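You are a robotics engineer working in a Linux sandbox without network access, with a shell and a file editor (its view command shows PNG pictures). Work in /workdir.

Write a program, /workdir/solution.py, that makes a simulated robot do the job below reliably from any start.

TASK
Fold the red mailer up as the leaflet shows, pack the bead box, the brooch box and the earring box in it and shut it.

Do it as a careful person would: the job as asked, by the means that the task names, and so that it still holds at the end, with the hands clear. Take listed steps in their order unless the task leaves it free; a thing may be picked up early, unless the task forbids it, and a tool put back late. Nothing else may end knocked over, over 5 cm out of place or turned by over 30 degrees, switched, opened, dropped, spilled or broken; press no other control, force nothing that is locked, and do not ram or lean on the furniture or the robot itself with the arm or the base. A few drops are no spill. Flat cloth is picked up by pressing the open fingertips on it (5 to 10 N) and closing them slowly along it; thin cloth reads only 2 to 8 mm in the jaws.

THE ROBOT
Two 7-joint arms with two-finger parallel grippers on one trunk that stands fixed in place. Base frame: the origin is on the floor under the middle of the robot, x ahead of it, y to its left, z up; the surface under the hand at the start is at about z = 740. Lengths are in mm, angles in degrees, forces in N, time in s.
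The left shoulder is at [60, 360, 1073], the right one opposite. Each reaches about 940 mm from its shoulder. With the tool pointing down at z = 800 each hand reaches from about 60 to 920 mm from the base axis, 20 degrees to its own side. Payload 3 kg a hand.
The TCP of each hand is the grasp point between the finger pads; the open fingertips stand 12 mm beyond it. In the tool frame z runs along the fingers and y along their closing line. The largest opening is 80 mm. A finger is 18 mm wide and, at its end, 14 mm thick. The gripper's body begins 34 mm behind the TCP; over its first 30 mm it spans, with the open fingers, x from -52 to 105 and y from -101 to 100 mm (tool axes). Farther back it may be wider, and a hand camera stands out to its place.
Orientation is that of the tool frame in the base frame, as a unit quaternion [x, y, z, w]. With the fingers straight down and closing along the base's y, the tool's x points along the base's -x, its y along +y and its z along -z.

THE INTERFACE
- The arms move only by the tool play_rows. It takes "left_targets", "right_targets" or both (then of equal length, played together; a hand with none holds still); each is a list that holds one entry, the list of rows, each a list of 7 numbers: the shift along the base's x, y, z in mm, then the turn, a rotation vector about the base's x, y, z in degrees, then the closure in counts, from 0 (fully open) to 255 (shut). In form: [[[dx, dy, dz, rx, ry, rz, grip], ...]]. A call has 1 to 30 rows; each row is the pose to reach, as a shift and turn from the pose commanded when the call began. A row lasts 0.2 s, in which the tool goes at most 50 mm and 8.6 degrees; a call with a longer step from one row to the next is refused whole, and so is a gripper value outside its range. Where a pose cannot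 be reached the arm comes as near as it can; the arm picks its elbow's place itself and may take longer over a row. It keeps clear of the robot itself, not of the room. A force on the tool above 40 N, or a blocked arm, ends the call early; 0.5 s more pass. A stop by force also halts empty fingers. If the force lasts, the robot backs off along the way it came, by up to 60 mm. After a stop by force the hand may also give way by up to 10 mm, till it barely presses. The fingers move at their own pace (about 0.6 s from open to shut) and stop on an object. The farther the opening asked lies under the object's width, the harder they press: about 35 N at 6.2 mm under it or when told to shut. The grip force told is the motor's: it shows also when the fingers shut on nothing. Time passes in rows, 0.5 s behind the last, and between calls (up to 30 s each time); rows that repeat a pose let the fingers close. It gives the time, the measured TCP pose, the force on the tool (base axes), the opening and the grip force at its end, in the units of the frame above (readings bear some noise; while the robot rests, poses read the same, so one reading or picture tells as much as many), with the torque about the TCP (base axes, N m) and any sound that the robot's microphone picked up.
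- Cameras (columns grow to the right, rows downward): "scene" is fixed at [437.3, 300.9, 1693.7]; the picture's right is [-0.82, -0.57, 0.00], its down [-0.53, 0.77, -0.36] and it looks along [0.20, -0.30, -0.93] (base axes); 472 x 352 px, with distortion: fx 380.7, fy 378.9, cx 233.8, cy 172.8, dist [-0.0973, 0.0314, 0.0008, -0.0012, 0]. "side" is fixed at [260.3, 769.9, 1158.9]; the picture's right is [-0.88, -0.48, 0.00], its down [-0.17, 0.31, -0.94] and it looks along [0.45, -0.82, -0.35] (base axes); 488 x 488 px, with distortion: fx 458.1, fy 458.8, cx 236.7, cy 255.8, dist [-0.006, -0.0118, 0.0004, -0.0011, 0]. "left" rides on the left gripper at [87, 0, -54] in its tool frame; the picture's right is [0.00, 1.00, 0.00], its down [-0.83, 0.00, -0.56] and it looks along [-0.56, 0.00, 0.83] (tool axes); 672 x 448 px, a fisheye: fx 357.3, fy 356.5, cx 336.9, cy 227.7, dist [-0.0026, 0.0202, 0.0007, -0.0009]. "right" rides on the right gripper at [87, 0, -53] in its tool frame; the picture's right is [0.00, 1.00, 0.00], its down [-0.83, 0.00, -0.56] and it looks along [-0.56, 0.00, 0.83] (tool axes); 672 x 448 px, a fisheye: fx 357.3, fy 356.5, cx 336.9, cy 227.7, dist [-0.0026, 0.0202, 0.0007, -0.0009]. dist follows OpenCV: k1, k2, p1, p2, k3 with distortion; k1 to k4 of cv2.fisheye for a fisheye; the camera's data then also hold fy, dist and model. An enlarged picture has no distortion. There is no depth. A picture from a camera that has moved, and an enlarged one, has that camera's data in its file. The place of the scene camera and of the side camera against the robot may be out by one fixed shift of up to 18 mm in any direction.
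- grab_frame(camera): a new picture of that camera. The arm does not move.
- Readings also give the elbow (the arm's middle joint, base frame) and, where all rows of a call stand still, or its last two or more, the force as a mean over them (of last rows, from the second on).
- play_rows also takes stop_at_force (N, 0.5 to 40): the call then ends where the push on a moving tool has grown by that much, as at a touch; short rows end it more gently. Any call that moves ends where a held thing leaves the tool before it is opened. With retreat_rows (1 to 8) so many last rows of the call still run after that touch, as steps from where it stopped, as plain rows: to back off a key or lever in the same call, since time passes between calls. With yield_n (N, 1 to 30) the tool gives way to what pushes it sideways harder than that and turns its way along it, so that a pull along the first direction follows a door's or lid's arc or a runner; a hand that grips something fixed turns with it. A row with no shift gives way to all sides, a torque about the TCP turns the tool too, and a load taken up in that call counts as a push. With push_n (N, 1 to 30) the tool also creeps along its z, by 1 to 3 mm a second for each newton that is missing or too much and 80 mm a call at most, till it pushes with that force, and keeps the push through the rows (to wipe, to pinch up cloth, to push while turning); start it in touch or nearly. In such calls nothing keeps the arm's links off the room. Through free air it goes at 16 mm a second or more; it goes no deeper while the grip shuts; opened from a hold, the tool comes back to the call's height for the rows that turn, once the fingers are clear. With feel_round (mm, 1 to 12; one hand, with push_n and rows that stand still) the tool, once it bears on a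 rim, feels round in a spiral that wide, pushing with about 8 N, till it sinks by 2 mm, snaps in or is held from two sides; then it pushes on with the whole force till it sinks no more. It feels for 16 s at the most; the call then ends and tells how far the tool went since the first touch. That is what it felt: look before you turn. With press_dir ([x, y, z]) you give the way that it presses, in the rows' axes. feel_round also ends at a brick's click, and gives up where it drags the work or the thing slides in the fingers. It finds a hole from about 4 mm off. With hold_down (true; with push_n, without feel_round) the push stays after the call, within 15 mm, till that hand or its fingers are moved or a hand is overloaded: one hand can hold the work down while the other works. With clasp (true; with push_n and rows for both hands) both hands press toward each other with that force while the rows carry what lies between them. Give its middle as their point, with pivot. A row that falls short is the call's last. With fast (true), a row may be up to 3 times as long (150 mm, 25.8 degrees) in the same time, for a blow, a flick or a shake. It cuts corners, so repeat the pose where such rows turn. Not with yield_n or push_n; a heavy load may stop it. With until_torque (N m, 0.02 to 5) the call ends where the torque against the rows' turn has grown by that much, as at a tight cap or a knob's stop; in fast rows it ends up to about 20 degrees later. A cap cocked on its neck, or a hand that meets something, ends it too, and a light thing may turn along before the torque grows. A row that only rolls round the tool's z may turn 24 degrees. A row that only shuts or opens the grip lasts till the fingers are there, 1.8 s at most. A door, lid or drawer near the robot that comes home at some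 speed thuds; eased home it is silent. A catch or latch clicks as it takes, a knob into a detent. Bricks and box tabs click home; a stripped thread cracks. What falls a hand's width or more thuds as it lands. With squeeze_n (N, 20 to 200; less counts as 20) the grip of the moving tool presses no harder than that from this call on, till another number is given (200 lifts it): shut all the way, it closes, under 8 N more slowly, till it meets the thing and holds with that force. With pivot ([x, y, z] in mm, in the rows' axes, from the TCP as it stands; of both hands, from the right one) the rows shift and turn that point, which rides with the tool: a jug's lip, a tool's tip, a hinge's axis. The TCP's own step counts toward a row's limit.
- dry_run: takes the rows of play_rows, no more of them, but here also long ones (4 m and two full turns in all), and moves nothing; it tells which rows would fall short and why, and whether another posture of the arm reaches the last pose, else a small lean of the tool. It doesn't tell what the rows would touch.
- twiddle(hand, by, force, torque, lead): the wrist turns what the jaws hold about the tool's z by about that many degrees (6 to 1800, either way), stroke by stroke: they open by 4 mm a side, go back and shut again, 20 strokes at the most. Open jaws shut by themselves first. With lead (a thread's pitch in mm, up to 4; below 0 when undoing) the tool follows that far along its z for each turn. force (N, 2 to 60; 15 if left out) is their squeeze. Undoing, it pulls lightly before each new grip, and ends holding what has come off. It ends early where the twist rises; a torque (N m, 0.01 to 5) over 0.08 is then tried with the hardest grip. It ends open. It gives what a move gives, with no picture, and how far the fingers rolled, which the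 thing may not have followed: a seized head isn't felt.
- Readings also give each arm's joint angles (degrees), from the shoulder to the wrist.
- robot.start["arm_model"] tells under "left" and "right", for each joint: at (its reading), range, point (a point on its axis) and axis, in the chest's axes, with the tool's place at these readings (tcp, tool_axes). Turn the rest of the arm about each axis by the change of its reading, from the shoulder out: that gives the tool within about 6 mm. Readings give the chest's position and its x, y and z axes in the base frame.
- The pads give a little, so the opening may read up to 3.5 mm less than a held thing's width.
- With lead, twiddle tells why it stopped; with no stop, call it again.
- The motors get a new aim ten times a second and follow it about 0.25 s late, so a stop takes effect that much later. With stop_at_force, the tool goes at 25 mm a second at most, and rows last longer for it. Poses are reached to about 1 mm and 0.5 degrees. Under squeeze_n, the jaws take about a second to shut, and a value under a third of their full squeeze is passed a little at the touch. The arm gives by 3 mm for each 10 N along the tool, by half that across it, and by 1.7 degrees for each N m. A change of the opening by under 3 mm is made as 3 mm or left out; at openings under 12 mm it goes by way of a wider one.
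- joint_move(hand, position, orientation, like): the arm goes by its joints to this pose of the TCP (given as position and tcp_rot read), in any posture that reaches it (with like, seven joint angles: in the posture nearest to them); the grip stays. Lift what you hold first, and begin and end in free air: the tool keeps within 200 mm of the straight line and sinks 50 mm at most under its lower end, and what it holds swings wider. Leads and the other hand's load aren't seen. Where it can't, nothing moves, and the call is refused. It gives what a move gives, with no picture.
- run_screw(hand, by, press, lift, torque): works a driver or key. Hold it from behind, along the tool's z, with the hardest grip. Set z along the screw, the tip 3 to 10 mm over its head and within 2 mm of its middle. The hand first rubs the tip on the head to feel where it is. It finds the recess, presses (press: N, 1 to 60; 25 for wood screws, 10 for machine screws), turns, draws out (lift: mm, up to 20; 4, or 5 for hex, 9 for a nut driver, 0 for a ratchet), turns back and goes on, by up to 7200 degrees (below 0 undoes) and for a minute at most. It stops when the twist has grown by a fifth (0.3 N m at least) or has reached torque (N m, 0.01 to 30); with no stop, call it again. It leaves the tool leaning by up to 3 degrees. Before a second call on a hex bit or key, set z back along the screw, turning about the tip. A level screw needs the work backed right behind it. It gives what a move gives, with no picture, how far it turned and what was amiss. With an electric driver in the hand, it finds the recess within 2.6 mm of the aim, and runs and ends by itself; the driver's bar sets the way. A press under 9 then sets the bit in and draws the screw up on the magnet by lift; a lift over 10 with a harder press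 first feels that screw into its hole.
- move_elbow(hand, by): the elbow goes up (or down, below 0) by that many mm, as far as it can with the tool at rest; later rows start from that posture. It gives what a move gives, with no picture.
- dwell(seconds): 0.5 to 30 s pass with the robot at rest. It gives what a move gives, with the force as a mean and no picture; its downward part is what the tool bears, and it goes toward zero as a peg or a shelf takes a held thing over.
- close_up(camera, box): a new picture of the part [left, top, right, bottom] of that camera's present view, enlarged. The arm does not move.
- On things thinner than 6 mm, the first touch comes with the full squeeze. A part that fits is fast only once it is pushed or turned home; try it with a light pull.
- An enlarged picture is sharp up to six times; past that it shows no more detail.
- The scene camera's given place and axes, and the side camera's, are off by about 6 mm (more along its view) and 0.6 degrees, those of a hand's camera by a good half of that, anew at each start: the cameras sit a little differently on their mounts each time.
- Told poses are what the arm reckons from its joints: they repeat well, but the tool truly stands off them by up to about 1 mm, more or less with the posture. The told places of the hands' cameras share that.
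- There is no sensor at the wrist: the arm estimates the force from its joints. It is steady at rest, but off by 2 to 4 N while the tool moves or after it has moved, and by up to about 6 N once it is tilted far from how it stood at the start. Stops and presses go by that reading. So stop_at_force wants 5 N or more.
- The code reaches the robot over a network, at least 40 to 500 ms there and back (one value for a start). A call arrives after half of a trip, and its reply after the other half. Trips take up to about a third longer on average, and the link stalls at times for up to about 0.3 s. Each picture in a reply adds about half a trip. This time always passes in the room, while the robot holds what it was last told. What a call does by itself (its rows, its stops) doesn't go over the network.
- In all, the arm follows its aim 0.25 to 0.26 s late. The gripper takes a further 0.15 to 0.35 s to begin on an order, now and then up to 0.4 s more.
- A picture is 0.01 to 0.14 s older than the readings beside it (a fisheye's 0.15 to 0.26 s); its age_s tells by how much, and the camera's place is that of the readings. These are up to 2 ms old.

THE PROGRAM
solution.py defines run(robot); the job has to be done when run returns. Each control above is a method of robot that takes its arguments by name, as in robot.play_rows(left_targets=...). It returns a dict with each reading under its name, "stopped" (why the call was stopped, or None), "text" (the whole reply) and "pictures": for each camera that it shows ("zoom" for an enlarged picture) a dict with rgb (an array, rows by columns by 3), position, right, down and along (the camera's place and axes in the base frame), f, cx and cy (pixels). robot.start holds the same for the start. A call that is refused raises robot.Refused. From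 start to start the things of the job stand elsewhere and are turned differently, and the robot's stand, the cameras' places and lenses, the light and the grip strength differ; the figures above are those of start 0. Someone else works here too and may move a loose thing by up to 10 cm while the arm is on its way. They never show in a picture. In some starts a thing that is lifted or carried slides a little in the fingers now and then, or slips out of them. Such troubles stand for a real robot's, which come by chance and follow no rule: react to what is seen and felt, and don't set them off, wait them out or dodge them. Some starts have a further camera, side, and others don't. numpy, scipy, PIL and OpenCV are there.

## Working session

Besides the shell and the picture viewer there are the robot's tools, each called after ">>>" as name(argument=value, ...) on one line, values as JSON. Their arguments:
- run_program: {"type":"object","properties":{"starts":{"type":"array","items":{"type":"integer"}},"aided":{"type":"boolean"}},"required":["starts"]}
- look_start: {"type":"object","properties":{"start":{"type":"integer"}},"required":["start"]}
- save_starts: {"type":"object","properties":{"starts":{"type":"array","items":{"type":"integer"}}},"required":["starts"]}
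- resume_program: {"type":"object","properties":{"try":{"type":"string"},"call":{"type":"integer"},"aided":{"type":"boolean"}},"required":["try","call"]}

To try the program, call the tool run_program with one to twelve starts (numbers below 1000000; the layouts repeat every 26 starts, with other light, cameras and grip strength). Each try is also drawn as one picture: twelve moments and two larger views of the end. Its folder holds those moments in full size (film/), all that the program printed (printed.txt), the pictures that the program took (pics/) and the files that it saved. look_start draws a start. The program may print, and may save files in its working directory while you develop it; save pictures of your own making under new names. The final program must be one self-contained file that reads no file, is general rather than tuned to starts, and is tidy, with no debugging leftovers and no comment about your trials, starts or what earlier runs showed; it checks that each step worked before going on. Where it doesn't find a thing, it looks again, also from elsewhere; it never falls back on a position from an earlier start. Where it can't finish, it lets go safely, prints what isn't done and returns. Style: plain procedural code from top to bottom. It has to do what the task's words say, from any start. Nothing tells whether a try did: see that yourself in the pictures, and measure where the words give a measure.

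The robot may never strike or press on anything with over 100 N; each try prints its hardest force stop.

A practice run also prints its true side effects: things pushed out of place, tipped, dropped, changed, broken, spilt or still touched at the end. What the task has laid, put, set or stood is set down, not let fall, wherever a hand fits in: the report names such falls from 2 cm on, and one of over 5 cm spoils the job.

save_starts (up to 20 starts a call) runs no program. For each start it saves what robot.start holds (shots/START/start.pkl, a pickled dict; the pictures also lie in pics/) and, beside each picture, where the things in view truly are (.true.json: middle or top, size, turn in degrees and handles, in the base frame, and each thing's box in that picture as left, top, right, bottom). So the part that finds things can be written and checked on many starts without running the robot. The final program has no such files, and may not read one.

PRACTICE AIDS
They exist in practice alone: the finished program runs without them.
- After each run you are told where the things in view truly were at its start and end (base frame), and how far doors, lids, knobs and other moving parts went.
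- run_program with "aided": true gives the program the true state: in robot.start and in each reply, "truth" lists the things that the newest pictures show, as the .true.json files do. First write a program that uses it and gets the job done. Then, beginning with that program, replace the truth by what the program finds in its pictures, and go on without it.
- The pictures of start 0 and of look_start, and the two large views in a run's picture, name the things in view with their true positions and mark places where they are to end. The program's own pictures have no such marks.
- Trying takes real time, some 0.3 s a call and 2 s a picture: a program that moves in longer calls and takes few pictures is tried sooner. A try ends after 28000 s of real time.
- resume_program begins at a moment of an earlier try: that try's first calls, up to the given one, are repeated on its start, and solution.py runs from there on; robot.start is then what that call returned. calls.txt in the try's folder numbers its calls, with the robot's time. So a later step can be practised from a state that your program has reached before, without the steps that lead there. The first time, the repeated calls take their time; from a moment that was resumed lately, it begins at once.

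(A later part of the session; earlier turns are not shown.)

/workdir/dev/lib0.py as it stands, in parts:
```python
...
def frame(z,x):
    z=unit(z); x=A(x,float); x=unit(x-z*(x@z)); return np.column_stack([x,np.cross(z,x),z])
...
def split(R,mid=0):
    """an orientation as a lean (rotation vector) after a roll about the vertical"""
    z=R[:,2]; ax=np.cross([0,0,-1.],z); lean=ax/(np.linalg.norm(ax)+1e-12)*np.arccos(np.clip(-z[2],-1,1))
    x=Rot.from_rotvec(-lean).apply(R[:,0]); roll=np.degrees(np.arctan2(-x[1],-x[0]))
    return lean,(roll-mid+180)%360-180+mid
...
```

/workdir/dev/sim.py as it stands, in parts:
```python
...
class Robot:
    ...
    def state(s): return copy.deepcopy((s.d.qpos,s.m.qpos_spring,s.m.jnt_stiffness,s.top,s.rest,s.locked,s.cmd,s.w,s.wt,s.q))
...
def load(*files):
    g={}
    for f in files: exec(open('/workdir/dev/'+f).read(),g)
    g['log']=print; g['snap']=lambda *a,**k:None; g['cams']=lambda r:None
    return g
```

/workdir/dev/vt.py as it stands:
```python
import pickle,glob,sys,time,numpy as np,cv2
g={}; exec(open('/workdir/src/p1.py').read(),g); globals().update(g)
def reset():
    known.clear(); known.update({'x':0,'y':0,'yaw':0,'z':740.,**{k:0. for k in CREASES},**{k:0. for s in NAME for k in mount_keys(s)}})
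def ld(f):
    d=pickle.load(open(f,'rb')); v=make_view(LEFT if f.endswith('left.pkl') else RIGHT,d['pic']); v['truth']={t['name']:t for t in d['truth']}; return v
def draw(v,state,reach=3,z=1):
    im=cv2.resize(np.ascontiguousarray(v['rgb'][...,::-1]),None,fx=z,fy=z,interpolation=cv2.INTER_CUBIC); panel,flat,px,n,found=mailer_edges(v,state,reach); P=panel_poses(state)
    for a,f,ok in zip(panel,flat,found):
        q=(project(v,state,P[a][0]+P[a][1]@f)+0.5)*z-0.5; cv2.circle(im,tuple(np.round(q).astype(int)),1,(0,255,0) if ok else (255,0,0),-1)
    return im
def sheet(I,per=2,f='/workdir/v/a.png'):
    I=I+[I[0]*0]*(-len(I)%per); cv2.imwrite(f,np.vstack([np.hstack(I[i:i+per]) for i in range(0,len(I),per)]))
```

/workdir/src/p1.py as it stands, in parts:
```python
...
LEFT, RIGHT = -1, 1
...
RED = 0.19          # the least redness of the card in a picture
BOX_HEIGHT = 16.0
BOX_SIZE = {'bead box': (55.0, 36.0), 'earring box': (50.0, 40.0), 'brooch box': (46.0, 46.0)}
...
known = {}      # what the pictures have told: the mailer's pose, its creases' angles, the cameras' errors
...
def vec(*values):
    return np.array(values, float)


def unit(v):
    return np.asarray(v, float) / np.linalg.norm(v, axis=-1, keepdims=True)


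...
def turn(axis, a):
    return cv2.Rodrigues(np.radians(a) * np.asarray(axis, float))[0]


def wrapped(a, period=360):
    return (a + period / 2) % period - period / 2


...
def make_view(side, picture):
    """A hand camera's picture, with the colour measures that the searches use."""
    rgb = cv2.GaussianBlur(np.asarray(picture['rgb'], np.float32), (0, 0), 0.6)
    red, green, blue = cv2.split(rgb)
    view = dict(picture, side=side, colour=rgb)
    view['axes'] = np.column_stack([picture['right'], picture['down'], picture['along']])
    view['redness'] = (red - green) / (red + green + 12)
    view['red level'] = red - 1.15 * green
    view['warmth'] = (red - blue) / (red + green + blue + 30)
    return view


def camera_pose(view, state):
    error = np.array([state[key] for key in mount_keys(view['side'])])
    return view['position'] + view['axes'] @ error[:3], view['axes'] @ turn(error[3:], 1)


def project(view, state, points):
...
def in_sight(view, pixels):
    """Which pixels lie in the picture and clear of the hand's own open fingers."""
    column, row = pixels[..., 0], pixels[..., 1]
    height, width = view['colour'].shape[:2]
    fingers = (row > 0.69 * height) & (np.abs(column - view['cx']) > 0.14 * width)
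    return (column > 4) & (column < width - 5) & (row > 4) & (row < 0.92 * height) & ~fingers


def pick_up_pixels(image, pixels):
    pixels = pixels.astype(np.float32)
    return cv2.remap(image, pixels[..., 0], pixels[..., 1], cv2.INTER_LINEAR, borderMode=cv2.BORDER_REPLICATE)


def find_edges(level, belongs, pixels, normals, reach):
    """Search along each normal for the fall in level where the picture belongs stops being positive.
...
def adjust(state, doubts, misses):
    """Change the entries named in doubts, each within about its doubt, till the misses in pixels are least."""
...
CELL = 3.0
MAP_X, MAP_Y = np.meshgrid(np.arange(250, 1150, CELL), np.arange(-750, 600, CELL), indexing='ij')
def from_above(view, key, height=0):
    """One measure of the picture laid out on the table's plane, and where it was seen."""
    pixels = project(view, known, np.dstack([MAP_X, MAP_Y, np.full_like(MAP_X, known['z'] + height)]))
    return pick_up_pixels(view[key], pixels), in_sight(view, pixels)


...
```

View /workdir/v/a.png

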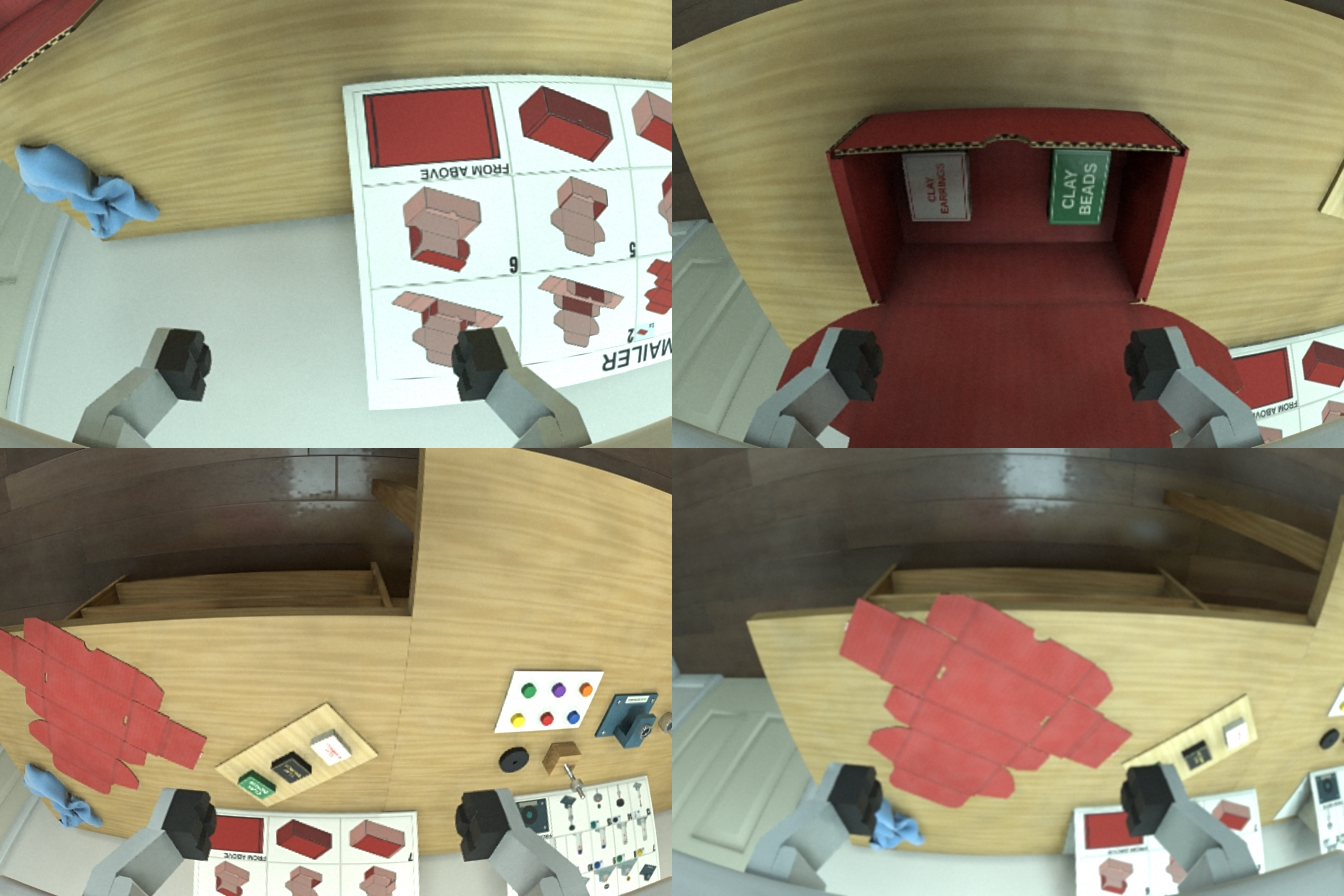

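```bash
cd /workdir/dev; cat > vt7.py <<'E'
from vt import *
import json
def stats(v,T):
    def at(P):
        px=project(v,known,np.array(P,float)); ok=in_sight(v,px)
        if ok.sum()<3: return None
        return np.median(pick_up_pixels(v['warmth'],px[ok][None])),np.median(pick_up_pixels(v['colour'],px[ok][None])[0].mean(1))
    f=lambda r:'   --    ' if r is None else f'{r[0]*100:4.0f}/{r[1]:3.0f} '
    o=''; b=T.get('brooch box')
    if b is None: return 'no'
    R=turn(H,b['yaw']); c=np.array(b['centre'],float)
    o+='table'+f(at([c+R@vec(x,y,-14) for x in(-90,-80,80,90) for y in range(-80,81,10)]))
    o+='board'+f(at([c+R@vec(x,y,-8) for x in(-48,48) for y in range(-80,81,10)]))
    for n in BOX_SIZE:
        if n in T:
            t=T[n]; R=turn(H,t['yaw']); c=np.array(t['centre'],float); l,w=BOX_SIZE[n]
            o+=n[:2]+f(at([c+R@vec(x*l,y*w,8) for x in(-.4,0,.4) for y in (-.4,0,.4)]))
            e=(v['position']-c)@R; k=int(abs(e[1])>abs(e[0])); P=[c+R@(vec(np.sign(e[0])*l/2,s*w,z) if k==0 else vec(s*l,np.sign(e[1])*w/2,z)) for s in(-.3,0,.3) for z in(-3,0,3)]
            o+=f(at(P))
    W=v['warmth'][in_sight(v,np.dstack(np.meshgrid(np.arange(672),np.arange(448))))&(v['redness']<0.13)&(v['colour'].mean(2)>90)]
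    return o+f' p50 {np.percentile(W,50)*100:.0f} p75 {np.percentile(W,75)*100:.0f} p90 {np.percentile(W,90)*100:.0f}'
reset()
for k in range(26):
    s=pickle.load(open(f'/workdir/shots/{k}/start.pkl','rb'))
    T={t['name']:t for f in glob.glob(f'/workdir/shots/{k}/pics/*.true.json') for t in (lambda j:j if isinstance(j,list) else j['things'])(json.load(open(f)))}
    print(f'{k:2d}',stats(make_view(LEFT,s['pictures']['left']),T))
for d in sorted(glob.glob('/workdir/runs/028*'))[:4]:
    known.update(pickle.load(open(d+'/state.pkl','rb'))); T=ld(d+'/survey_left.pkl')['truth']
    for f in [d+'/survey_left.pkl']+sorted(glob.glob(d+'/far_b*.pkl')+glob.glob(d+'/near_*.pkl')): print(d[-2:],f.split('/')[-1][:7].ljust(7),stats(ld(f),T))
E
python vt7.py
```

```text
 0 table  10/134 board   7/173 be  -9/123   -2/ 48 ea  -2/234    2/103 br  -1/ 84    3/ 38  p50 9 p75 10 p90 11
 1 table  13/143 board  10/174 be  -5/116    4/ 65 ea  -0/218    2/120 br   3/ 84    5/ 37  p50 12 p75 13 p90 13
 2 table  11/143 board   8/176 be   0/144   -6/ 68 ea   0/221    1/134 br   2/ 82    0/ 49  p50 10 p75 11 p90 12
 3 table  13/126 board  10/153 be  -5/116   -6/112 ea   0/194    3/ 93 br   4/ 97    1/ 86  p50 12 p75 13 p90 13
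 4 table  17/130 board  14/158 be  -3/ 92   -1/ 83 ea   4/211    4/112 br   9/ 75    2/ 30  p50 16 p75 17 p90 17
 5 table  11/133 board   8/167 be  -8/120   -4/ 40 ea  -2/186   -2/160 br   1/ 76    1/ 75  p50 10 p75 11 p90 12
 6 table  15/147 board  12/176 be  -5/122   -3/ 52 ea   1/206    2/193 br   2/ 74    1/ 50  p50 14 p75 15 p90 16
 7 table  13/105 board  10/147 be  -6/113    1/ 99 ea  -1/221    5/ 81 br  -3/ 90    7/ 88  p50 12 p75 13 p90 13
 8 table  13/181 board  10/216 be  -6/131    2/ 70 ea   0/254    2/147 br   3/ 94    5/ 50  p50 13 p75 13 p90 14
 9 table  12/154 board   9/187 be  -7/126    1/ 65 ea   1/249    1/144 br   4/105    2/ 34  p50 11 p75 12 p90 12
10 table  12/135 board   9/163 be  -6/123   -5/ 47 ea   0/179   -2/128 br   2/ 81   -3/ 26  p50 11 p75 12 p90 12
11 table  15/127 board  12/160 be  -2/135   11/102 ea   3/180   11/132 br   5/ 67   11/104  p50 14 p75 15 p90 16
12 table  12/108 board  10/134 be  -4/118   -5/102 ea  -0/163    7/100 br   1/ 74    4/ 64  p50 12 p75 13 p90 14
13 table  15/142 board  12/172 be  -2/ 73   11/136 ea   5/120   13/122 br   4/ 31   12/127  p50 14 p75 15 p90 15
14 table  13/113 board  11/135 be  -1/111   -5/ 81 ea   1/197    3/ 96 br   6/ 78   -0/ 27  p50 13 p75 13 p90 14
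15 table  14/116 board  11/145 be  -5/ 99   -2/ 48 ea   0/194    2/102 br   4/ 67    0/ 25  p50 13 p75 14 p90 14
16 table  12/146 board   9/180 be  -6/137   -6/ 49 ea  -0/196   -1/180 br   4/ 94   -3/ 30  p50 11 p75 12 p90 12
17 table  13/114 board  10/136 be  -5/103   -6/ 91 ea  -1/170   -1/174 br   0/ 68    4/ 88  p50 12 p75 13 p90 14
18 table  14/177 board  11/218 be  -5/141   -3/ 63 ea   --       2/138 br   8/109    2/ 37  p50 12 p75 14 p90 15
19 table  12/140 board   9/182 be  -6/124    5/ 98 ea  -0/191    5/137 br   0/ 73    7/113  p50 11 p75 12 p90 13
20 table  16/139 board  13/182 be  -2/127   -3/ 61 ea   4/229    4/137 br   8/ 89    2/ 36  p50 15 p75 16 p90 16
21 table  13/121 board  10/155 be  -6/103    9/103 ea   0/217    4/ 86 br   2/ 70    7/ 73  p50 12 p75 13 p90 14
22 table  12/125 board   9/162 be  -4/ 81    --    ea  -0/201    2/ 80 br   3/ 51    0/ 22  p50 11 p75 12 p90 12
23 table  11/119 board   9/141 be  -7/120   -4/127 ea  -1/173   -1/ 95 br  -1/ 64   -1/ 33  p50 11 p75 11 p90 12
24 table   9/159 board   6/194 be  -9/124   -8/ 52 ea  -2/248   -0/132 br  -2/ 76   -3/ 30  p50 9 p75 9 p90 10
25 table  16/124 board  14/147 be  -3/123   12/ 92 ea   3/203    3/112 br   6/ 72    3/ 41  p50 15 p75 16 p90 17
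10 survey_ table  11/149 board   9/183 be  -6/134   -3/ 52 ea  -1/204    1/122 br   3/ 93    3/ 40  p50 11 p75 12 p90 12
10 far_be_ table  12/115 board  10/128 be  -5/ 86   -4/ 40 ea   --       --    br   8/ 60    9/ 69  p50 11 p75 12 p90 12
10 far_br_ table  12/112 board  10/123 be  -6/ 91   -7/ 36 ea  -2/162    9/ 65 br  -2/ 61   -3/ 24  p50 11 p75 12 p90 13
10 near_be table  10/121 board  10/126 be  -8/ 56   -3/ 32 ea  -2/218    3/ 83 br  -3/ 34    0/ 22  p50 10 p75 11 p90 12
10 near_br table  11/119 board  10/118 be  -7/ 77   -2/ 43 ea  -2/154    3/ 79 br  -2/ 26    0/ 20  p50 10 p75 11 p90 12
10 near_ea table  11/150 board  10/158 be  -7/129   -4/ 54 ea  -2/175    2/ 94 br  -3/ 64    1/ 33  p50 10 p75 11 p90 12
12 survey_ table  13/121 board  10/152 be  -6/107    2/ 58 ea  -0/203    1/109 br   2/ 68    2/ 30  p50 12 p75 13 p90 14
12 far_be_ table  14/109 board  11/126 be  -5/ 81   -4/ 45 ea  -1/228    5/ 77 br  -1/ 61   -2/ 29  p50 12 p75 13 p90 14
12 far_br_ table  13/112 board  11/119 be  -6/ 88   -3/ 30 ea  -1/175   -1/109 br  -1/ 59   -2/ 27  p50 12 p75 13 p90 14
12 near_be table  13/ 99 board  11/114 be  -6/ 74   -5/ 40 ea  -1/232    5/ 88 br  -2/ 53    1/ 16  p50 12 p75 13 p90 14
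12 near_br table  13/101 board  11/115 be  -7/ 88   -2/ 32 ea  -1/167    3/ 66 br  -2/ 52   -2/ 27  p50 12 p75 13 p90 14
12 near_ea table  13/128 board  10/178 be  -6/123   -1/ 47 ea  -2/181   -1/122 br   0/ 63   -1/ 39  p50 12 p75 13 p90 14
13 survey_ table  15/168 board  12/208 be  -3/131    1/ 54 ea   1/251    5/142 br   5/ 89    9/ 33  p50 14 p75 15 p90 15
13 far_be_ table  15/165 board  12/199 be  -3/ 96   -1/ 40 ea   0/254    5/138 br   2/ 78    4/ 31  p50 14 p75 15 p90 16
13 far_br_ table  16/120 board  14/134 be  -4/101   -1/ 35 ea   1/211    6/112 br   1/ 63    3/ 25  p50 14 p75 15 p90 16
13 near_ea table  15/128 board  13/155 be  -4/119    0/ 51 ea   2/166    4/101 br   3/ 62    3/ 22  p50 15 p75 15 p90 16
18 survey_ table  14/170 board  11/207 be  -4/138    3/ 41 ea   3/239    3/147 br   6/ 88    7/ 26  p50 13 p75 14 p90 15
18 far_be_ table  14/160 board  12/190 be  -3/106   -3/ 60 ea   3/238    4/128 br   5/ 72    0/ 32  p50 14 p75 15 p90 16
18 far_br_ table  15/162 board  12/177 be  -6/138   -2/ 63 ea   2/242    2/125 br   1/ 83    1/ 38  p50 14 p75 15 p90 16
18 near_be table  14/166 board  12/191 be  -5/ 72   -0/ 46 ea   3/235    5/116 br   3/ 68    4/ 30  p50 13 p75 14 p90 15
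18 near_br table  14/144 board  13/160 be  -6/ 86    1/ 47 ea   3/179    7/118 br   2/ 33    4/ 22  p50 13 p75 14 p90 15
```

```bash
cd /workdir/src; python - <<'E'
s=open('p1.py').read()
s=s.replace("""    view['warmth'] = (red - blue) / (red + green + blue + 30)
    return view
""","""    view['brightness'] = rgb.mean(2)
    warmth = (red - blue) / (red + green + blue + 30)
    wooden = (view['redness'] < 0.13) & (view['brightness'] > 70) & (warmth > 0.04)
    view['wood brightness'] = np.median(np.append(view['brightness'][wooden], 130))
    view['coolness'] = np.float32(np.percentile(np.append(warmth[wooden], 0.12), 75)) - 0.065 - warmth
    return view
""")
s=s.replace('''    """A hand camera's picture, with the colour measures that the searches use."""''','''    """A hand camera's picture with the colour measures that the searches use.

    Coolness is positive where a thing is clearly less warm in colour than the wood of the table."""''')
open('p1.py','w').write(s)
E
cat > p2.py <<'E'


# ---------------------------------------------------------------- the boxes

def box_frame(box):
    return vec(box['x'], box['y'], box['z']), turn(H, box['yaw'])


def box_silhouette(box, eye):
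    """Points on the edges of the box that bound it as seen from the eye, and their directions, in its frame."""
    centre, axes = box_frame(box)
    half = vec(*BOX_SIZE[box['name']], BOX_HEIGHT) / 2
    eye = (eye - centre) @ axes
    points, directions = [], []
    for along in range(3):
        for signs in ((1, 1), (1, -1), (-1, 1), (-1, -1)):
            middle = np.insert(vec(*signs), along, 0)
            if (middle * eye > half).sum() == 1:
                steps = np.arange(3 - half[along], half[along] - 2, 3)
                points += [middle * half + np.eye(3)[along] * step for step in steps]
                directions += [np.eye(3)[along]] * len(steps)
    return np.array(points), np.array(directions)


def fit_box(view, box):
    """Fit a box of its known size to the picture. Its quality is the share of its outline that was found."""
    eye = camera_pose(view, known)[0]
    pixels_a_mm = view['f'] / np.linalg.norm(box_frame(box)[0] - eye)
    for reach in (10, 6, 3, 1.2):
        centre, axes = box_frame(box)
        points, directions = box_silhouette(box, eye)
        pixels = project(view, known, centre + points @ axes.T)
        normals = unit(project(view, known, centre + (points + directions) @ axes.T) - pixels)[:, ::-1] * [1, -1]
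        normals *= np.sign((normals * (pixels - project(view, known, centre))).sum(1, keepdims=True))
        offsets, found = find_edges(view['coolness'], view['coolness'], pixels, normals, 0.5 + reach * pixels_a_mm)
        found &= in_sight(view, pixels)
        pixels = pixels + normals * offsets[:, None]

        def misses(trial):
            centre, axes = box_frame(trial)
            miss = ((project(view, known, centre + points @ axes.T) - pixels) * normals).sum(1)
            return miss[found] / (0.3 * reach * pixels_a_mm)

        box = adjust(box, {'x': 10, 'y': 10, 'yaw': 15, 'z': 0.5 * pixels_a_mm ** 2}, misses)
    return {**box, 'quality': (np.abs(misses(box)) < 3).sum() / len(points)}


def greenness(view, box):
    centre, axes = box_frame(box)
    top = np.array([[(u, v, BOX_HEIGHT / 2) for u in range(-14, 15, 4) for v in range(-14, 15, 4)]], float)
    red, green, _ = pick_up_pixels(view['colour'], project(view, known, centre + top @ axes.T))[0].mean(0)
    return (green - red) / (green + red)


def find_boxes(view):
    """The boxes that the picture shows outside the mailer, by name."""
    coolness, seen = from_above(view, 'coolness', BOX_HEIGHT)
    patches = cv2.morphologyEx(np.uint8((coolness > 0) & seen), cv2.MORPH_CLOSE, np.ones((3, 3)))
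    boxes = {}
    for contour in cv2.findContours(patches, cv2.RETR_LIST, cv2.CHAIN_APPROX_SIMPLE)[0]:
        (column, row), sides, angle = cv2.minAreaRect(contour)
        place = vec(MAP_X[0, 0] + row * CELL, MAP_Y[0, 0] + column * CELL, known['z'] + BOX_HEIGHT / 2 + 4)
        if min(sides) * CELL < 25 or max(sides) * CELL > 90 or cv2.contourArea(contour, oriented=True) > 0:
            continue
        fits = [fit_box(view, dict(zip('xyz', place), name=name, yaw=quarter - angle))
                for name in BOX_SIZE for quarter in (0, 90)]
        box = max(fits, key=lambda fit: fit['quality'])
        if box['quality'] > boxes.get(box['name'], {'quality': 0.6})['quality']:
            boxes[box['name']] = box
    return boxes
E
cd ../dev; sed -i "s#exec(open('/workdir/src/p1.py').read(),g)#exec(open('/workdir/src/p1.py').read()+open('/workdir/src/p2.py').read(),g)#" vt.py
cat > vt8.py <<'E'
from vt import *
import json
def rep(tag,v,T):
    t0=time.time(); B=find_boxes(v); o=f'{tag:12s}'
    for n in BOX_SIZE:
        if n not in T: o+=' '*30+'|'; continue
        c=np.array(T[n]['centre'],float); vis=in_sight(v,project(v,known,c+np.array([[0,0,8],[25,0,8],[-25,0,8],[0,25,8],[0,-25,8]]))).all()
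        if n in B:
            b=B[n]; e=box_frame(b)[0]-c; o+=f"{e[0]:5.1f}{e[1]:6.1f}{e[2]:6.1f}{wrapped(b['yaw']-T[n]['yaw'],90 if 'br' in n else 180):6.1f} q{b['quality']:.2f} |"
        else: o+=('MISSED' if vis else '').ljust(30)+'|'
    print(o,round(time.time()-t0,1))
reset()
if 's' in sys.argv[1]:
  for k in range(26):
    s=pickle.load(open(f'/workdir/shots/{k}/start.pkl','rb'))
    T={t['name']:t for f in glob.glob(f'/workdir/shots/{k}/pics/*.true.json') for t in (lambda j:j if isinstance(j,list) else j['things'])(json.load(open(f)))}
    rep(str(k),make_view(LEFT,s['pictures']['left']),T)
if 'r' in sys.argv[1]:
  for d in sorted(glob.glob('/workdir/runs/028*')):
    known.update(pickle.load(open(d+'/state.pkl','rb')))
    for f in [d+'/survey_left.pkl']+sorted(glob.glob(d+'/far_*.pkl')+glob.glob(d+'/near_*.pkl')): v=ld(f); rep(d[-2:]+' '+f.split('/')[-1][:7],v,v['truth'])
E
python vt8.py sr
```

```text
0             4.5  -3.4  -2.7  -0.0 q0.73 |  5.1  -1.0  -2.5   0.4 q0.97 |MISSED                        | 2.3
1             2.7  -3.4  -2.9  -0.6 q0.66 |  4.1  -4.9  -2.0  -0.4 q0.79 |MISSED                        | 1.5
2           MISSED                        |  0.1   0.8  -2.3   0.1 q0.92 |MISSED                        | 2.7
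3            -1.2   3.3  -2.1  -0.3 q0.69 |  0.9   3.9  -1.8  -0.8 q0.97 |MISSED                        | 2.8
4            74.1  -7.0  -1.3  -3.8 q0.62 | -0.0   1.8  -1.2   2.0 q0.77 |MISSED                        | 2.3
5           MISSED                        | -1.7  -2.7  -1.2   0.3 q0.97 |MISSED                        | 2.3
6             3.6  -0.8  -2.5  -0.6 q0.69 |MISSED                        |MISSED                        | 2.5
7             0.6  -1.4  -2.3  -0.1 q0.94 |  0.3  -2.3  -1.6  -0.5 q0.63 |MISSED                        | 1.9
8           MISSED                        |  4.9  -3.7  -1.7  -1.7 q0.90 |MISSED                        | 2.3
9             3.9  -3.3  -2.5  -1.5 q0.61 |  0.5  -2.0  -2.5   1.0 q0.94 |MISSED                        | 1.5
10          MISSED                        | -0.4  -4.2   0.0   1.8 q0.87 |MISSED                        | 1.6
11          MISSED                        | -1.5  -8.6  -1.4   0.2 q0.73 |MISSED                        | 2.1
12          MISSED                        |  2.4   1.7  -1.2  -1.6 q0.77 |MISSED                        | 2.6
13          MISSED                        | 11.8  -1.1  -2.3   0.6 q0.92 |MISSED                        | 2.1
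14           -3.8  -4.2  -3.3  -2.7 q0.73 | -4.3  -6.6  -2.3   0.1 q0.95 |MISSED                        | 2.5
15          MISSED                        |  4.0   0.3  -3.2  -0.3 q0.98 |MISSED                        | 3.1
16            2.5  -4.3  -2.5  -1.0 q0.69 | -4.0  -3.0  -0.4  -1.9 q0.79 |MISSED                        | 2.6
17          MISSED                        | -5.7  -1.2  -0.9   0.8 q0.84 |MISSED                        | 2.3
18          MISSED                        |                              |MISSED                        | 3.1
19          MISSED                        |  3.7  -5.1  -0.5   0.9 q1.00 |MISSED                        | 3.0
20          MISSED                        |  1.7  -0.3  -2.6  -0.6 q0.92 |MISSED                        | 2.7
21            1.0  -3.0  -2.6  -0.0 q0.94 |  0.5  -2.8  -2.0  -0.6 q0.79 |MISSED                        | 2.3
22                                        | -2.9  -1.8  -0.2   0.4 q0.98 |MISSED                        | 2.6
23           -2.4   4.1   0.4   0.7 q1.00 |  1.1   6.9  -1.0   0.3 q0.73 |MISSED                        | 2.6
24            0.6  -0.4  -2.7  -1.0 q0.70 |  5.6  -3.4  -1.8  -0.7 q0.89 |MISSED                        | 2.8
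25           -1.5  -1.9  -3.1   0.3 q1.00 |  0.3  -0.4  -1.4   0.4 q0.81 |MISSED                        | 2.1
10 survey_  MISSED                        |  3.3  -2.8  -1.4  -0.2 q0.79 |MISSED                        | 2.3
10 far_be_    3.8  -2.5  -3.2   0.3 q0.98 |                              |  0.7  -4.6 -16.2  -0.6 q0.69 | 0.9
10 far_br_    7.0  -2.6  -6.6   0.6 q1.00 |  0.8  -2.5   0.8  -0.5 q0.76 |  2.6  -2.9  -2.6  -0.1 q0.92 | 1.5
10 far_ea_   11.6  -1.8  -6.2  -0.1 q0.78 |  0.9  -2.1   1.6   0.2 q1.00 |MISSED                        | 1.2
10 near_be   -0.1  -1.7  -1.9   0.5 q1.00 |                              | -4.2  -7.1  -9.8  -0.1 q0.94 | 1.5
10 near_br    2.4  -1.6  -3.2   0.2 q1.00 | -0.6  -0.5  -0.7  -0.0 q1.00 |  2.2  -5.5 -10.0  -0.1 q0.92 | 1.6
10 near_ea    5.4  -1.7  -2.6   0.2 q0.66 | -0.6  -0.3   0.7   0.1 q1.00 |  5.1  -5.4  -9.0  -0.5 q0.91 | 1.3
12 survey_  MISSED                        |  2.2   1.0  -1.9  -0.0 q0.69 |MISSED                        | 2.7
12 far_be_    3.1  -0.6  -4.5   0.2 q0.89 |  0.8   1.6  -1.2  -0.2 q0.98 |  1.9   0.9  -3.0   0.2 q0.78 | 2.0
12 far_br_    5.1  -4.6  -7.4   0.0 q0.92 | -0.0  -0.1   1.2   0.2 q0.94 |  2.0  -1.4  -2.3   0.8 q0.88 | 1.5
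12 far_ea_    5.8  -8.5  -6.5   0.2 q0.66 | -0.2  -0.6   2.3   0.1 q1.00 |MISSED                        | 2.6
12 near_be    1.7   0.7  -1.0   0.1 q0.91 |  0.4   2.5   0.1  -0.5 q0.95 |  5.1   6.8  -9.5   0.3 q0.81 | 2.3
12 near_br    4.1  -2.5  -3.9   0.4 q0.97 |  0.6   0.3   0.3  -0.1 q1.00 |MISSED                        | 1.9
12 near_ea    6.0  -7.1  -4.7  -0.4 q0.94 |  0.1  -0.4   1.4  -0.2 q1.00 |  8.0  -6.2 -10.5   0.8 q0.83 | 1.7
13 survey_                                |  3.9  -0.8  -2.2   0.9 q0.63 |MISSED                        | 1.6
13 far_be_    7.1   0.9  -8.1  -0.6 q1.00 |                              |MISSED                        | 1.4
13 far_br_    6.7  -3.8  -7.0  -0.8 q0.94 |  1.0   0.0   0.4   0.1 q1.00 |  4.0  -1.2  -4.4  -0.3 q0.95 | 1.7
13 far_ea_    6.5  -5.3  -4.2   0.2 q0.61 |  1.3  -0.2   0.1   0.3 q1.00 |MISSED                        | 1.4
13 near_ea    9.1  -3.1  -4.9  -0.5 q0.73 |  1.6   0.7  -0.3   0.0 q1.00 |  8.5  -0.5  -6.9   0.0 q0.72 | 1.2
18 survey_  MISSED                        |  2.1  -2.8  -2.0   0.1 q0.73 |MISSED                        | 1.7
18 far_be_    1.8  -1.3  -5.2  -0.3 q1.00 |  2.9  -4.3  -3.1  -1.0 q0.69 |MISSED                        | 1.2
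18 far_br_  MISSED                        |  0.6  -2.1  -1.3  -0.6 q0.97 |  1.9  -1.6  -3.9  -0.0 q0.78 | 1.8
18 far_ea_                                | -1.1  -1.3  -0.1  -0.6 q1.00 |MISSED                        | 1.4
18 near_be    0.8  -0.4  -2.8  -0.0 q1.00 |  2.9  -4.1  -3.0  -0.5 q0.61 |  7.2  -1.6 -10.6   0.2 q0.89 | 1.6
18 near_br   -0.5   3.1  -3.7   0.4 q0.94 |  0.1  -2.1  -1.4  -0.8 q1.00 |  4.3   1.0  -9.3   0.2 q0.91 | 1.9
21 survey_  MISSED                        |  3.7  -1.5  -2.5  -1.6 q0.82 |MISSED                        | 2.2
21 far_be_    3.5  -2.5  -4.2   0.1 q0.98 |  3.3  -2.9  -1.2   1.0 q0.73 |MISSED                        | 2.4
21 far_br_    1.3  -1.4  -1.8   0.2 q0.91 |  2.1  -1.7  -1.2  -0.4 q0.97 |  3.3  -2.0  -3.2   0.6 q0.92 | 2.0
21 far_ea_                                |  0.2  -1.0   1.0  -0.1 q1.00 |  4.7  -1.2 -15.7   0.8 q0.77 | 1.1
21 near_be    3.2   0.4  -1.8   0.0 q0.95 |  4.3  -0.8  -1.5  -0.5 q0.69 |  9.9   0.2  -9.4   0.9 q0.86 | 1.4
21 near_br    1.9   1.8  -2.8   0.1 q0.98 |  2.6  -0.2  -1.1  -0.2 q0.98 |  7.1   1.7  -8.9   0.3 q0.84 | 1.5
21 near_ea   -0.7   4.5  -2.8   0.2 q0.72 |  0.5  -0.0   0.3  -0.3 q1.00 |  2.4   6.6  -9.2   0.1 q0.84 | 1.4
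25 survey_  MISSED                        |  3.3  -2.6  -1.9  -1.4 q0.81 |MISSED                        | 3.0
25 far_be_    5.0   0.7  -3.4   0.2 q0.97 |  5.3   0.2  -1.6   0.3 q0.84 |MISSED                        | 2.5
25 far_br_    3.3   2.0  -1.8  -0.4 q0.64 |  3.4   1.6  -0.9   0.2 q0.98 |MISSED                        | 1.6
25 far_ea_                                |  1.9   2.5   1.4  -0.3 q1.00 |                              | 0.9
25 near_be   -0.5   6.1  -3.1  -0.3 q1.00 |  1.4   4.3  -0.3  -0.5 q0.63 |  5.2   9.2  -9.8   0.3 q0.86 | 2.0
25 near_br   -2.4   8.1  -4.6  -0.4 q0.98 |  0.1   5.0  -0.2  -0.7 q1.00 |  2.2  10.5  -9.6   0.1 q0.94 | 2.4
25 near_ea                                | -0.7   5.4   0.3  -0.7 q1.00 | -4.4  13.3 -11.1  -0.2 q0.88 | 2.0
```

```bash
cd /workdir/dev; cat > vt9.py <<'E'
from vt import *
F=['028_start10/far_br','028_start13/far_br','028_start25/near_br','028_start12/survey']
I=[]
for f in F:
    known.update(pickle.load(open(f"/workdir/runs/{f.split('/')[0]}/state.pkl",'rb')))
    v=ld(f'/workdir/runs/{f}_left.pkl'); c=np.array(v['truth']['brooch box']['centre'],float); x,y=project(v,known,c); d=130*v['f']/np.linalg.norm(c-v['position']); k=330/d
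    Mx=np.array([[k,0,330-k*x],[0,k,165-k*y]]); w=np.uint8(np.clip(v['coolness']*1200+128,0,255))
    a=cv2.warpAffine(np.ascontiguousarray(v['rgb'][...,::-1]),Mx,(660,330),flags=cv2.INTER_CUBIC); b=np.dstack([cv2.warpAffine(w,Mx,(660,330),flags=cv2.INTER_CUBIC)]*3)
    for n in BOX_SIZE:
        t=v['truth'].get(n)
        if t:
            bx=dict(zip('xyz',t['centre']),yaw=t['yaw'],name=n); P,_=box_silhouette(bx,v['position']); cc,ax=box_frame(bx)
            for p in project(v,known,cc+P@ax.T): cv2.circle(b,tuple(np.int32(Mx@[*p,1])),1,(0,0,255),-1)
    I+=[a,b]
sheet(I,2)
E
python vt9.py
```

```text
(no output)
```

View /workdir/v/a.png

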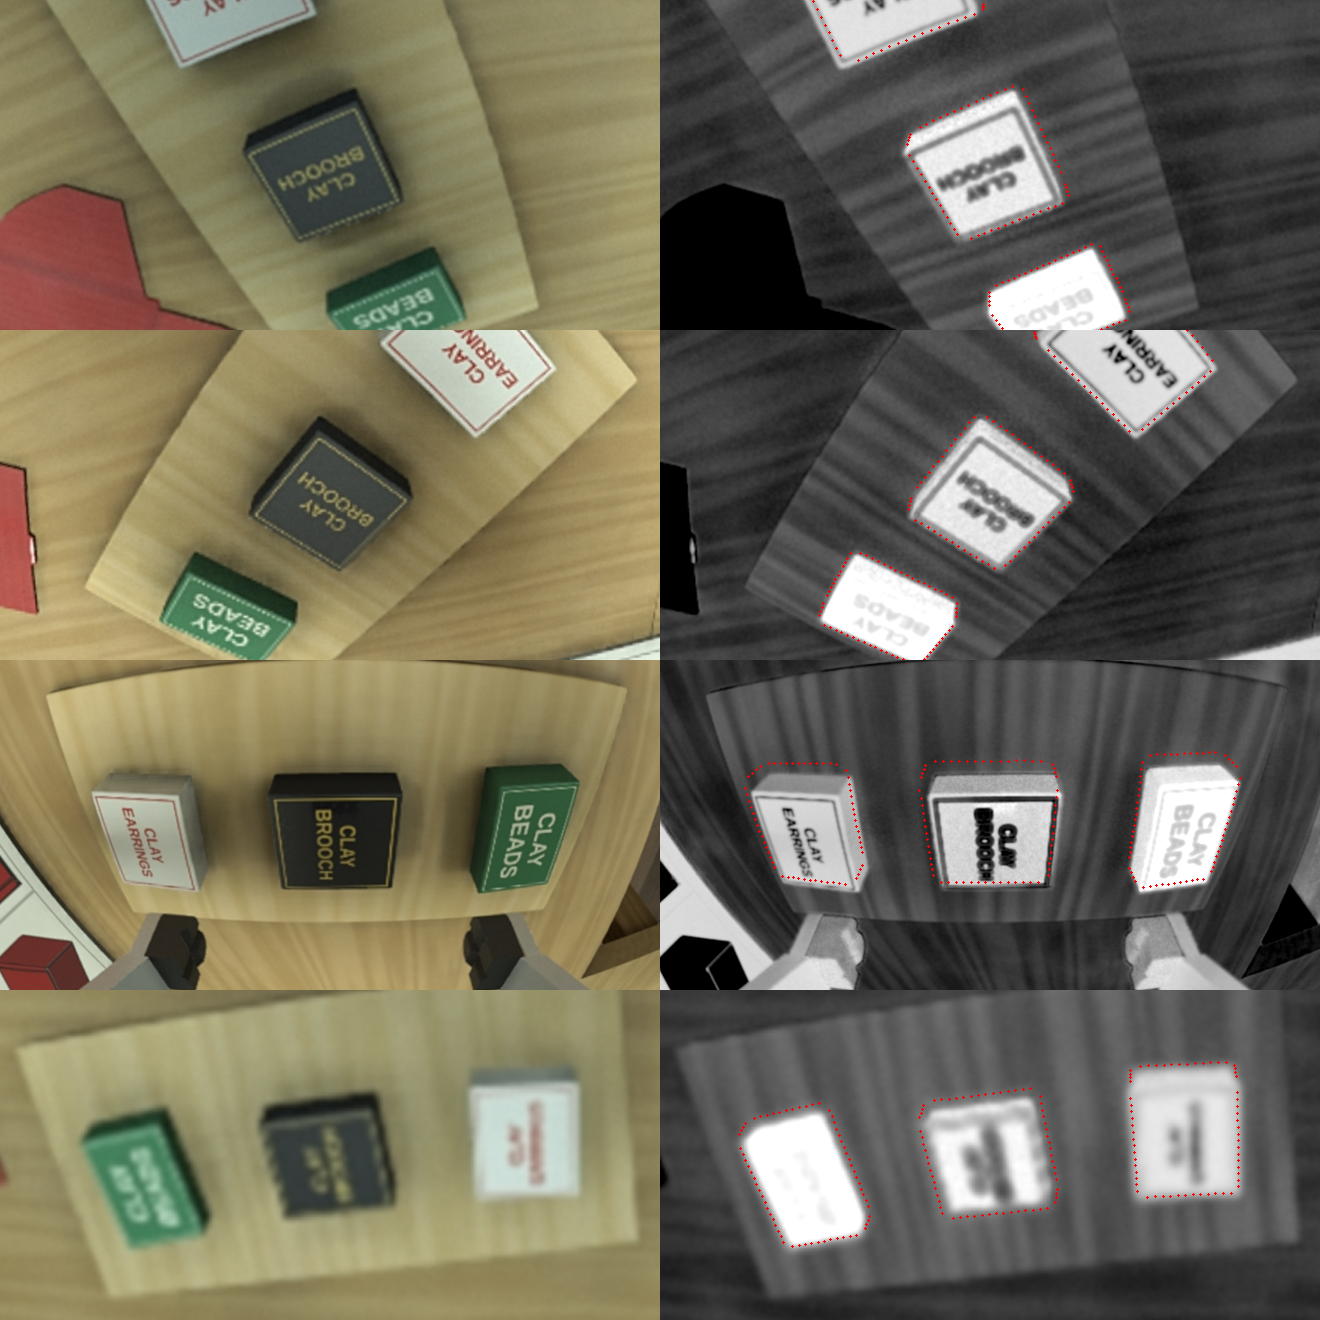

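```bash
cd /workdir/src; python - <<'E'
s=open('p1.py').read()
old=s[s.index("    view['brightness'] = rgb.mean(2)"):s.index("    return view\n")]
s=s.replace(old,"""    warmth = (red - blue) / (red + green + blue + 30)
    wood = (view['redness'] < 0.13) & (green > 70) & (warmth > 0.04)
    view['darkness'] = 1 - red / np.float32(np.median(np.append(red[wood], 150)))
    view['coolness'] = np.float32(np.percentile(np.append(warmth[wood], 0.12), 75)) - 0.065 - warmth
    view['foreign'] = np.maximum(view['coolness'], np.minimum(view['darkness'] - 0.55, RED - view['redness']))
""")
s=s.replace('''Coolness is positive where a thing is clearly less warm in colour than the wood of the table."""''','''Darkness and coolness are told against the wood; foreign is positive where neither wood nor card shows."""''')
open('p1.py','w').write(s)
s=open('p2.py').read()
s=s.replace("find_edges(view['coolness'], view['coolness'], pixels","find_edges(level, view['foreign'], pixels")
s=s.replace("    for reach in (10, 6, 3, 1.2):","    level = view['coolness' if box['name'] == 'earring box' else 'darkness']\n    for reach in (10, 6, 3, 1.2):")
s=s[:s.index('def greenness')]+'''def name_by_colour(view, place):
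    top = place + np.array([[(u, v, BOX_HEIGHT / 2) for u in range(-10, 11, 2) for v in range(-10, 11, 2)]])
    pixels = project(view, known, top)
    red, green, _ = np.median(pick_up_pixels(view['colour'], pixels)[0], axis=0)
    if green > 1.25 * red + 5:
        return 'bead box'
    return 'earring box' if np.median(pick_up_pixels(view['darkness'], pixels)) < 0.2 else 'brooch box'


def find_boxes(view):
    """The boxes that the picture shows outside the mailer, by name."""
    foreign, seen = from_above(view, 'foreign', BOX_HEIGHT)
    patches = cv2.morphologyEx(np.uint8((foreign > 0) & seen), cv2.MORPH_CLOSE, np.ones((3, 3)))
    patches = cv2.morphologyEx(patches, cv2.MORPH_OPEN, np.ones((3, 3)))
    boxes = {}
    for contour in cv2.findContours(patches, cv2.RETR_LIST, cv2.CHAIN_APPROX_SIMPLE)[0]:
        (column, row), sides, angle = cv2.minAreaRect(contour)
        place = vec(MAP_X[0, 0] + row * CELL, MAP_Y[0, 0] + column * CELL, known['z'] + BOX_HEIGHT / 2 + 4)
        if min(sides) * CELL < 25 or max(sides) * CELL > 90 or cv2.contourArea(contour, oriented=True) > 0:
            continue
        name = name_by_colour(view, place)
        turns = (0, 45) if name == 'brooch box' else (0, 45, 90, 135)
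        fits = [fit_box(view, dict(zip('xyz', place), name=name, yaw=extra - angle)) for extra in turns]
        box = max(fits, key=lambda fit: fit['quality'])
        if box['quality'] > boxes.get(name, {'quality': 0.7})['quality']:
            boxes[name] = box
    return boxes
'''
open('p2.py','w').write(s)
E
cd ../dev; python vt8.py sr
```

```text
0             2.9  -2.5  -1.9  -0.2 q0.70 |  5.1  -1.0  -2.5   0.4 q0.97 |  4.8  -2.4  -2.9   0.4 q0.83 | 1.8
1             2.9  -2.9  -1.5   0.2 q0.81 |  4.1  -4.9  -2.0  -0.4 q0.79 |  3.4  -3.1  -2.2  -0.7 q0.77 | 1.6
2           MISSED                        |  0.1   0.8  -2.3   0.1 q0.92 |MISSED                        | 2.3
3            -1.6   2.3  -1.7  -0.8 q0.72 |  0.9   3.9  -1.8  -0.8 q0.97 | -0.5   3.9  -2.0   0.1 q0.78 | 2.5
4           MISSED                        |  0.1   1.9  -1.4   2.1 q0.76 |MISSED                        | 1.7
5            -0.6  -4.1  -2.6   1.0 q0.77 | -1.7  -2.7  -1.2   0.3 q0.97 | -1.3  -3.2  -3.0   0.1 q0.78 | 2.2
6             0.4  -1.6  -1.9  -0.2 q0.81 |MISSED                        |MISSED                        | 2.6
7           MISSED                        |MISSED                        |  0.6  -1.8  -1.2   0.8 q0.86 | 1.8
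8             3.0  -1.7  -1.4   0.2 q0.81 |  4.9  -3.7  -1.7  -1.7 q0.90 |  4.7  -2.7  -2.5  -0.1 q0.75 | 1.9
9           MISSED                        |  0.5  -2.0  -2.5   1.0 q0.94 |  0.9  -3.7  -2.2   1.0 q0.75 | 1.3
10            2.2  -3.4  -2.1   2.1 q0.89 | -0.4  -4.2   0.0   1.8 q0.87 |  1.4  -3.7  -2.3   0.3 q0.70 | 1.5
11            0.2  -7.5  -2.1  -0.4 q0.95 | -1.5  -8.6  -1.4   0.2 q0.73 | -2.0  -8.1  -1.7  -1.0 q0.78 | 1.6
12            1.1   3.5  -2.4  -0.0 q0.73 |  2.4   1.7  -1.2  -1.6 q0.77 |MISSED                        | 1.8
13           12.2  -2.5  -2.4  -0.7 q0.83 | 11.8  -1.1  -2.3   0.6 q0.92 | 11.7  -1.9  -2.6  -0.7 q0.83 | 1.8
14           -5.2  -4.7  -1.4  -0.2 q0.81 | -4.3  -6.6  -2.3   0.1 q0.95 | -4.4  -5.6  -2.6  -0.2 q0.83 | 1.9
15            3.3   0.4  -2.2  -0.1 q0.77 |  4.0   0.3  -3.2  -0.3 q0.98 |MISSED                        | 1.9
16           -0.2  -3.2  -1.9   1.3 q0.84 | -4.0  -3.0  -0.4  -1.9 q0.79 |MISSED                        | 1.6
17           -3.7  -1.8  -2.2  -0.3 q0.75 | -5.7  -1.2  -0.9   0.8 q0.84 | -4.4  -1.8  -2.2  -0.0 q0.84 | 1.6
18            1.9   0.7  -2.5  -0.1 q0.70 |                              |MISSED                        | 2.9
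19            7.3  -5.5  -2.1   0.9 q0.91 |  3.7  -5.1  -0.5   1.0 q1.00 |  6.0  -5.7  -2.7   0.2 q0.78 | 2.1
20          MISSED                        |  1.7  -0.3  -2.6  -0.6 q0.92 |MISSED                        | 1.6
21            1.2  -2.8   0.2   0.6 q0.81 |  0.5  -2.8  -2.0  -0.6 q0.79 |  0.8  -2.8  -2.2   0.5 q0.88 | 1.7
22                                        | -2.9  -1.8  -0.2   0.4 q0.98 |MISSED                        | 1.6
23          MISSED                        |  1.1   6.9  -1.0   0.3 q0.73 |MISSED                        | 1.7
24            0.1  -1.2  -1.8  -0.5 q0.80 |  5.6  -3.4  -1.8  -0.7 q0.89 |  2.2  -1.8  -2.3  -1.0 q0.83 | 1.8
25          MISSED                        |  0.3  -0.4  -1.4   0.4 q0.81 | -1.2  -0.8  -1.7   0.6 q0.73 | 1.4
10 survey_    4.4  -1.2  -2.2   1.2 q0.75 |  3.3  -2.8  -1.4  -0.2 q0.79 |  4.0  -1.8  -2.4  -0.5 q0.80 | 1.4
10 far_be_    2.0  -1.9   0.2   0.5 q0.80 |                              |                              | 0.8
10 far_br_    1.8  -2.1  -1.0   0.4 q0.86 |                              |  0.9  -2.2  -0.3  -0.2 q0.78 | 1.0
10 far_ea_                                |  0.9  -2.1   1.6   0.2 q1.00 |  9.5  -1.6 -10.1   0.3 q0.81 | 0.9
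10 near_be   -0.2  -1.1  -1.1   0.4 q0.88 |                              |MISSED                        | 0.9
10 near_br    0.7  -0.3  -1.2   0.3 q1.00 | -0.9  -0.8  -0.9  -0.2 q0.71 | -1.2  -4.5  -8.0  -0.4 q0.91 | 1.4
10 near_ea                                | -0.6  -0.2   0.7   0.1 q1.00 |  3.1  -3.5  -6.4  -0.4 q0.89 | 0.9
12 survey_  MISSED                        |MISSED                        |  2.6  -0.5  -2.5   0.7 q0.70 | 1.8
12 far_be_    0.5   0.2   0.8   0.2 q0.91 |  0.8   1.6  -1.2  -0.2 q0.98 |  0.4  -0.3  -0.8   0.6 q0.84 | 1.4
12 far_br_    1.7  -1.2  -1.7   0.1 q0.91 | -0.0  -0.1   1.2   0.2 q0.92 |  0.5  -0.6  -0.6   0.6 q0.81 | 1.0
12 far_ea_    2.4  -2.8  -1.9  -0.0 q0.77 | -0.2  -0.6   2.3   0.1 q1.00 |MISSED                        | 1.3
12 near_be    0.8   0.5   0.1   0.1 q0.98 |  0.4   2.5   0.1  -0.5 q0.95 |  3.2   4.0  -6.5   0.4 q0.77 | 1.4
12 near_br    1.8  -0.9  -1.2   0.3 q1.00 |  0.6   0.3   0.3  -0.1 q1.00 |  4.8  -1.5  -7.8   0.4 q0.83 | 1.2
12 near_ea    2.1  -1.8  -0.8   0.1 q0.75 |  0.1  -0.4   1.4  -0.2 q1.00 |  5.1  -4.1  -7.3   0.8 q0.77 | 1.0
13 survey_                                |MISSED                        |MISSED                        | 0.9
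13 far_be_    2.6   0.2  -2.2  -0.4 q1.00 |                              |MISSED                        | 1.3
13 far_br_    2.0  -0.8  -1.8  -0.6 q0.95 |  1.0   0.0   0.4   0.1 q1.00 |  0.9  -0.0  -0.2  -0.3 q0.80 | 1.1
13 far_ea_    2.2  -1.6  -1.1  -1.0 q0.70 |  1.4  -0.2   0.1   0.2 q0.94 |  7.5  -5.4 -10.4  -0.7 q0.83 | 1.1
13 near_ea  MISSED                        |  1.6   0.7  -0.3   0.0 q1.00 |                              | 0.9
18 survey_  MISSED                        |  2.1  -2.8  -2.0   0.2 q0.73 |MISSED                        | 1.1
18 far_be_   -0.4  -1.0  -1.1  -0.0 q0.98 |                              |MISSED                        | 0.9
18 far_br_   -0.7  -0.4  -0.6  -0.2 q0.95 |  0.6  -2.1  -1.2  -0.7 q0.95 | -0.4  -1.2  -1.8   0.2 q0.97 | 1.3
18 far_ea_                                | -1.1  -1.3  -0.1  -0.6 q1.00 |MISSED                        | 0.8
18 near_be    0.1  -1.2  -1.4  -0.2 q0.92 |                              |  3.7  -1.8  -7.3   0.3 q0.81 | 1.3
18 near_br   -0.9   0.2  -1.1  -0.0 q0.83 |  0.2  -2.1  -1.5  -0.7 q0.85 | -0.9  -1.0  -1.4   0.2 q0.78 | 1.4
21 survey_    2.6  -1.6  -1.7   0.1 q0.86 |  3.7  -1.5  -2.5  -1.6 q0.82 |  2.8  -1.7  -2.7   0.0 q0.83 | 1.4
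21 far_be_    1.4  -1.9  -0.0   0.1 q1.00 |  3.3  -2.9  -1.2   1.0 q0.73 |  8.1  -6.6 -11.4   0.1 q0.92 | 1.4
21 far_br_    0.8  -1.6  -0.2   0.3 q0.78 |  2.1  -1.7  -1.2  -0.4 q0.97 |  1.4  -1.5  -1.1   0.5 q0.97 | 1.5
21 far_ea_                                |  0.2  -1.0   1.0  -0.1 q0.92 |  2.8  -3.4  -1.6   0.6 q0.70 | 0.6
21 near_be    2.7  -0.1  -1.0   0.2 q0.98 |                              |  7.1   0.2  -7.1   0.7 q0.83 | 0.8
21 near_br    1.7  -0.0  -0.8   0.3 q0.75 |  2.6  -0.2  -1.1  -0.2 q0.98 |  4.0   3.2  -7.4   0.7 q0.86 | 1.2
21 near_ea    0.4   0.5  -0.3   0.2 q0.75 |  0.5  -0.0   0.3  -0.3 q1.00 |MISSED                        | 0.9
25 survey_    2.5  -0.7  -1.7  -0.0 q0.72 |  3.3  -2.6  -1.9  -1.4 q0.81 |  2.7  -1.6  -2.3  -0.2 q0.70 | 1.2
25 far_be_  MISSED                        |  5.3   0.2  -1.6   0.3 q0.84 |MISSED                        | 0.9
25 far_br_                                |  3.4   1.6  -0.9   0.2 q0.98 |MISSED                        | 1.0
25 far_ea_                                |  1.9   2.5   1.4  -0.3 q1.00 |                              | 0.5
25 near_be   -0.7   5.2  -2.0  -0.3 q0.83 |                              |  2.2   6.9  -6.4   0.5 q0.70 | 1.3
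25 near_br   -1.2   6.1  -2.1  -0.2 q0.73 |  0.2   5.1  -0.3  -0.7 q0.87 | -1.4   9.4  -8.0   0.2 q0.81 | 1.5
25 near_ea                                | -0.7   5.4   0.1  -0.8 q0.92 |MISSED                        | 0.8
```

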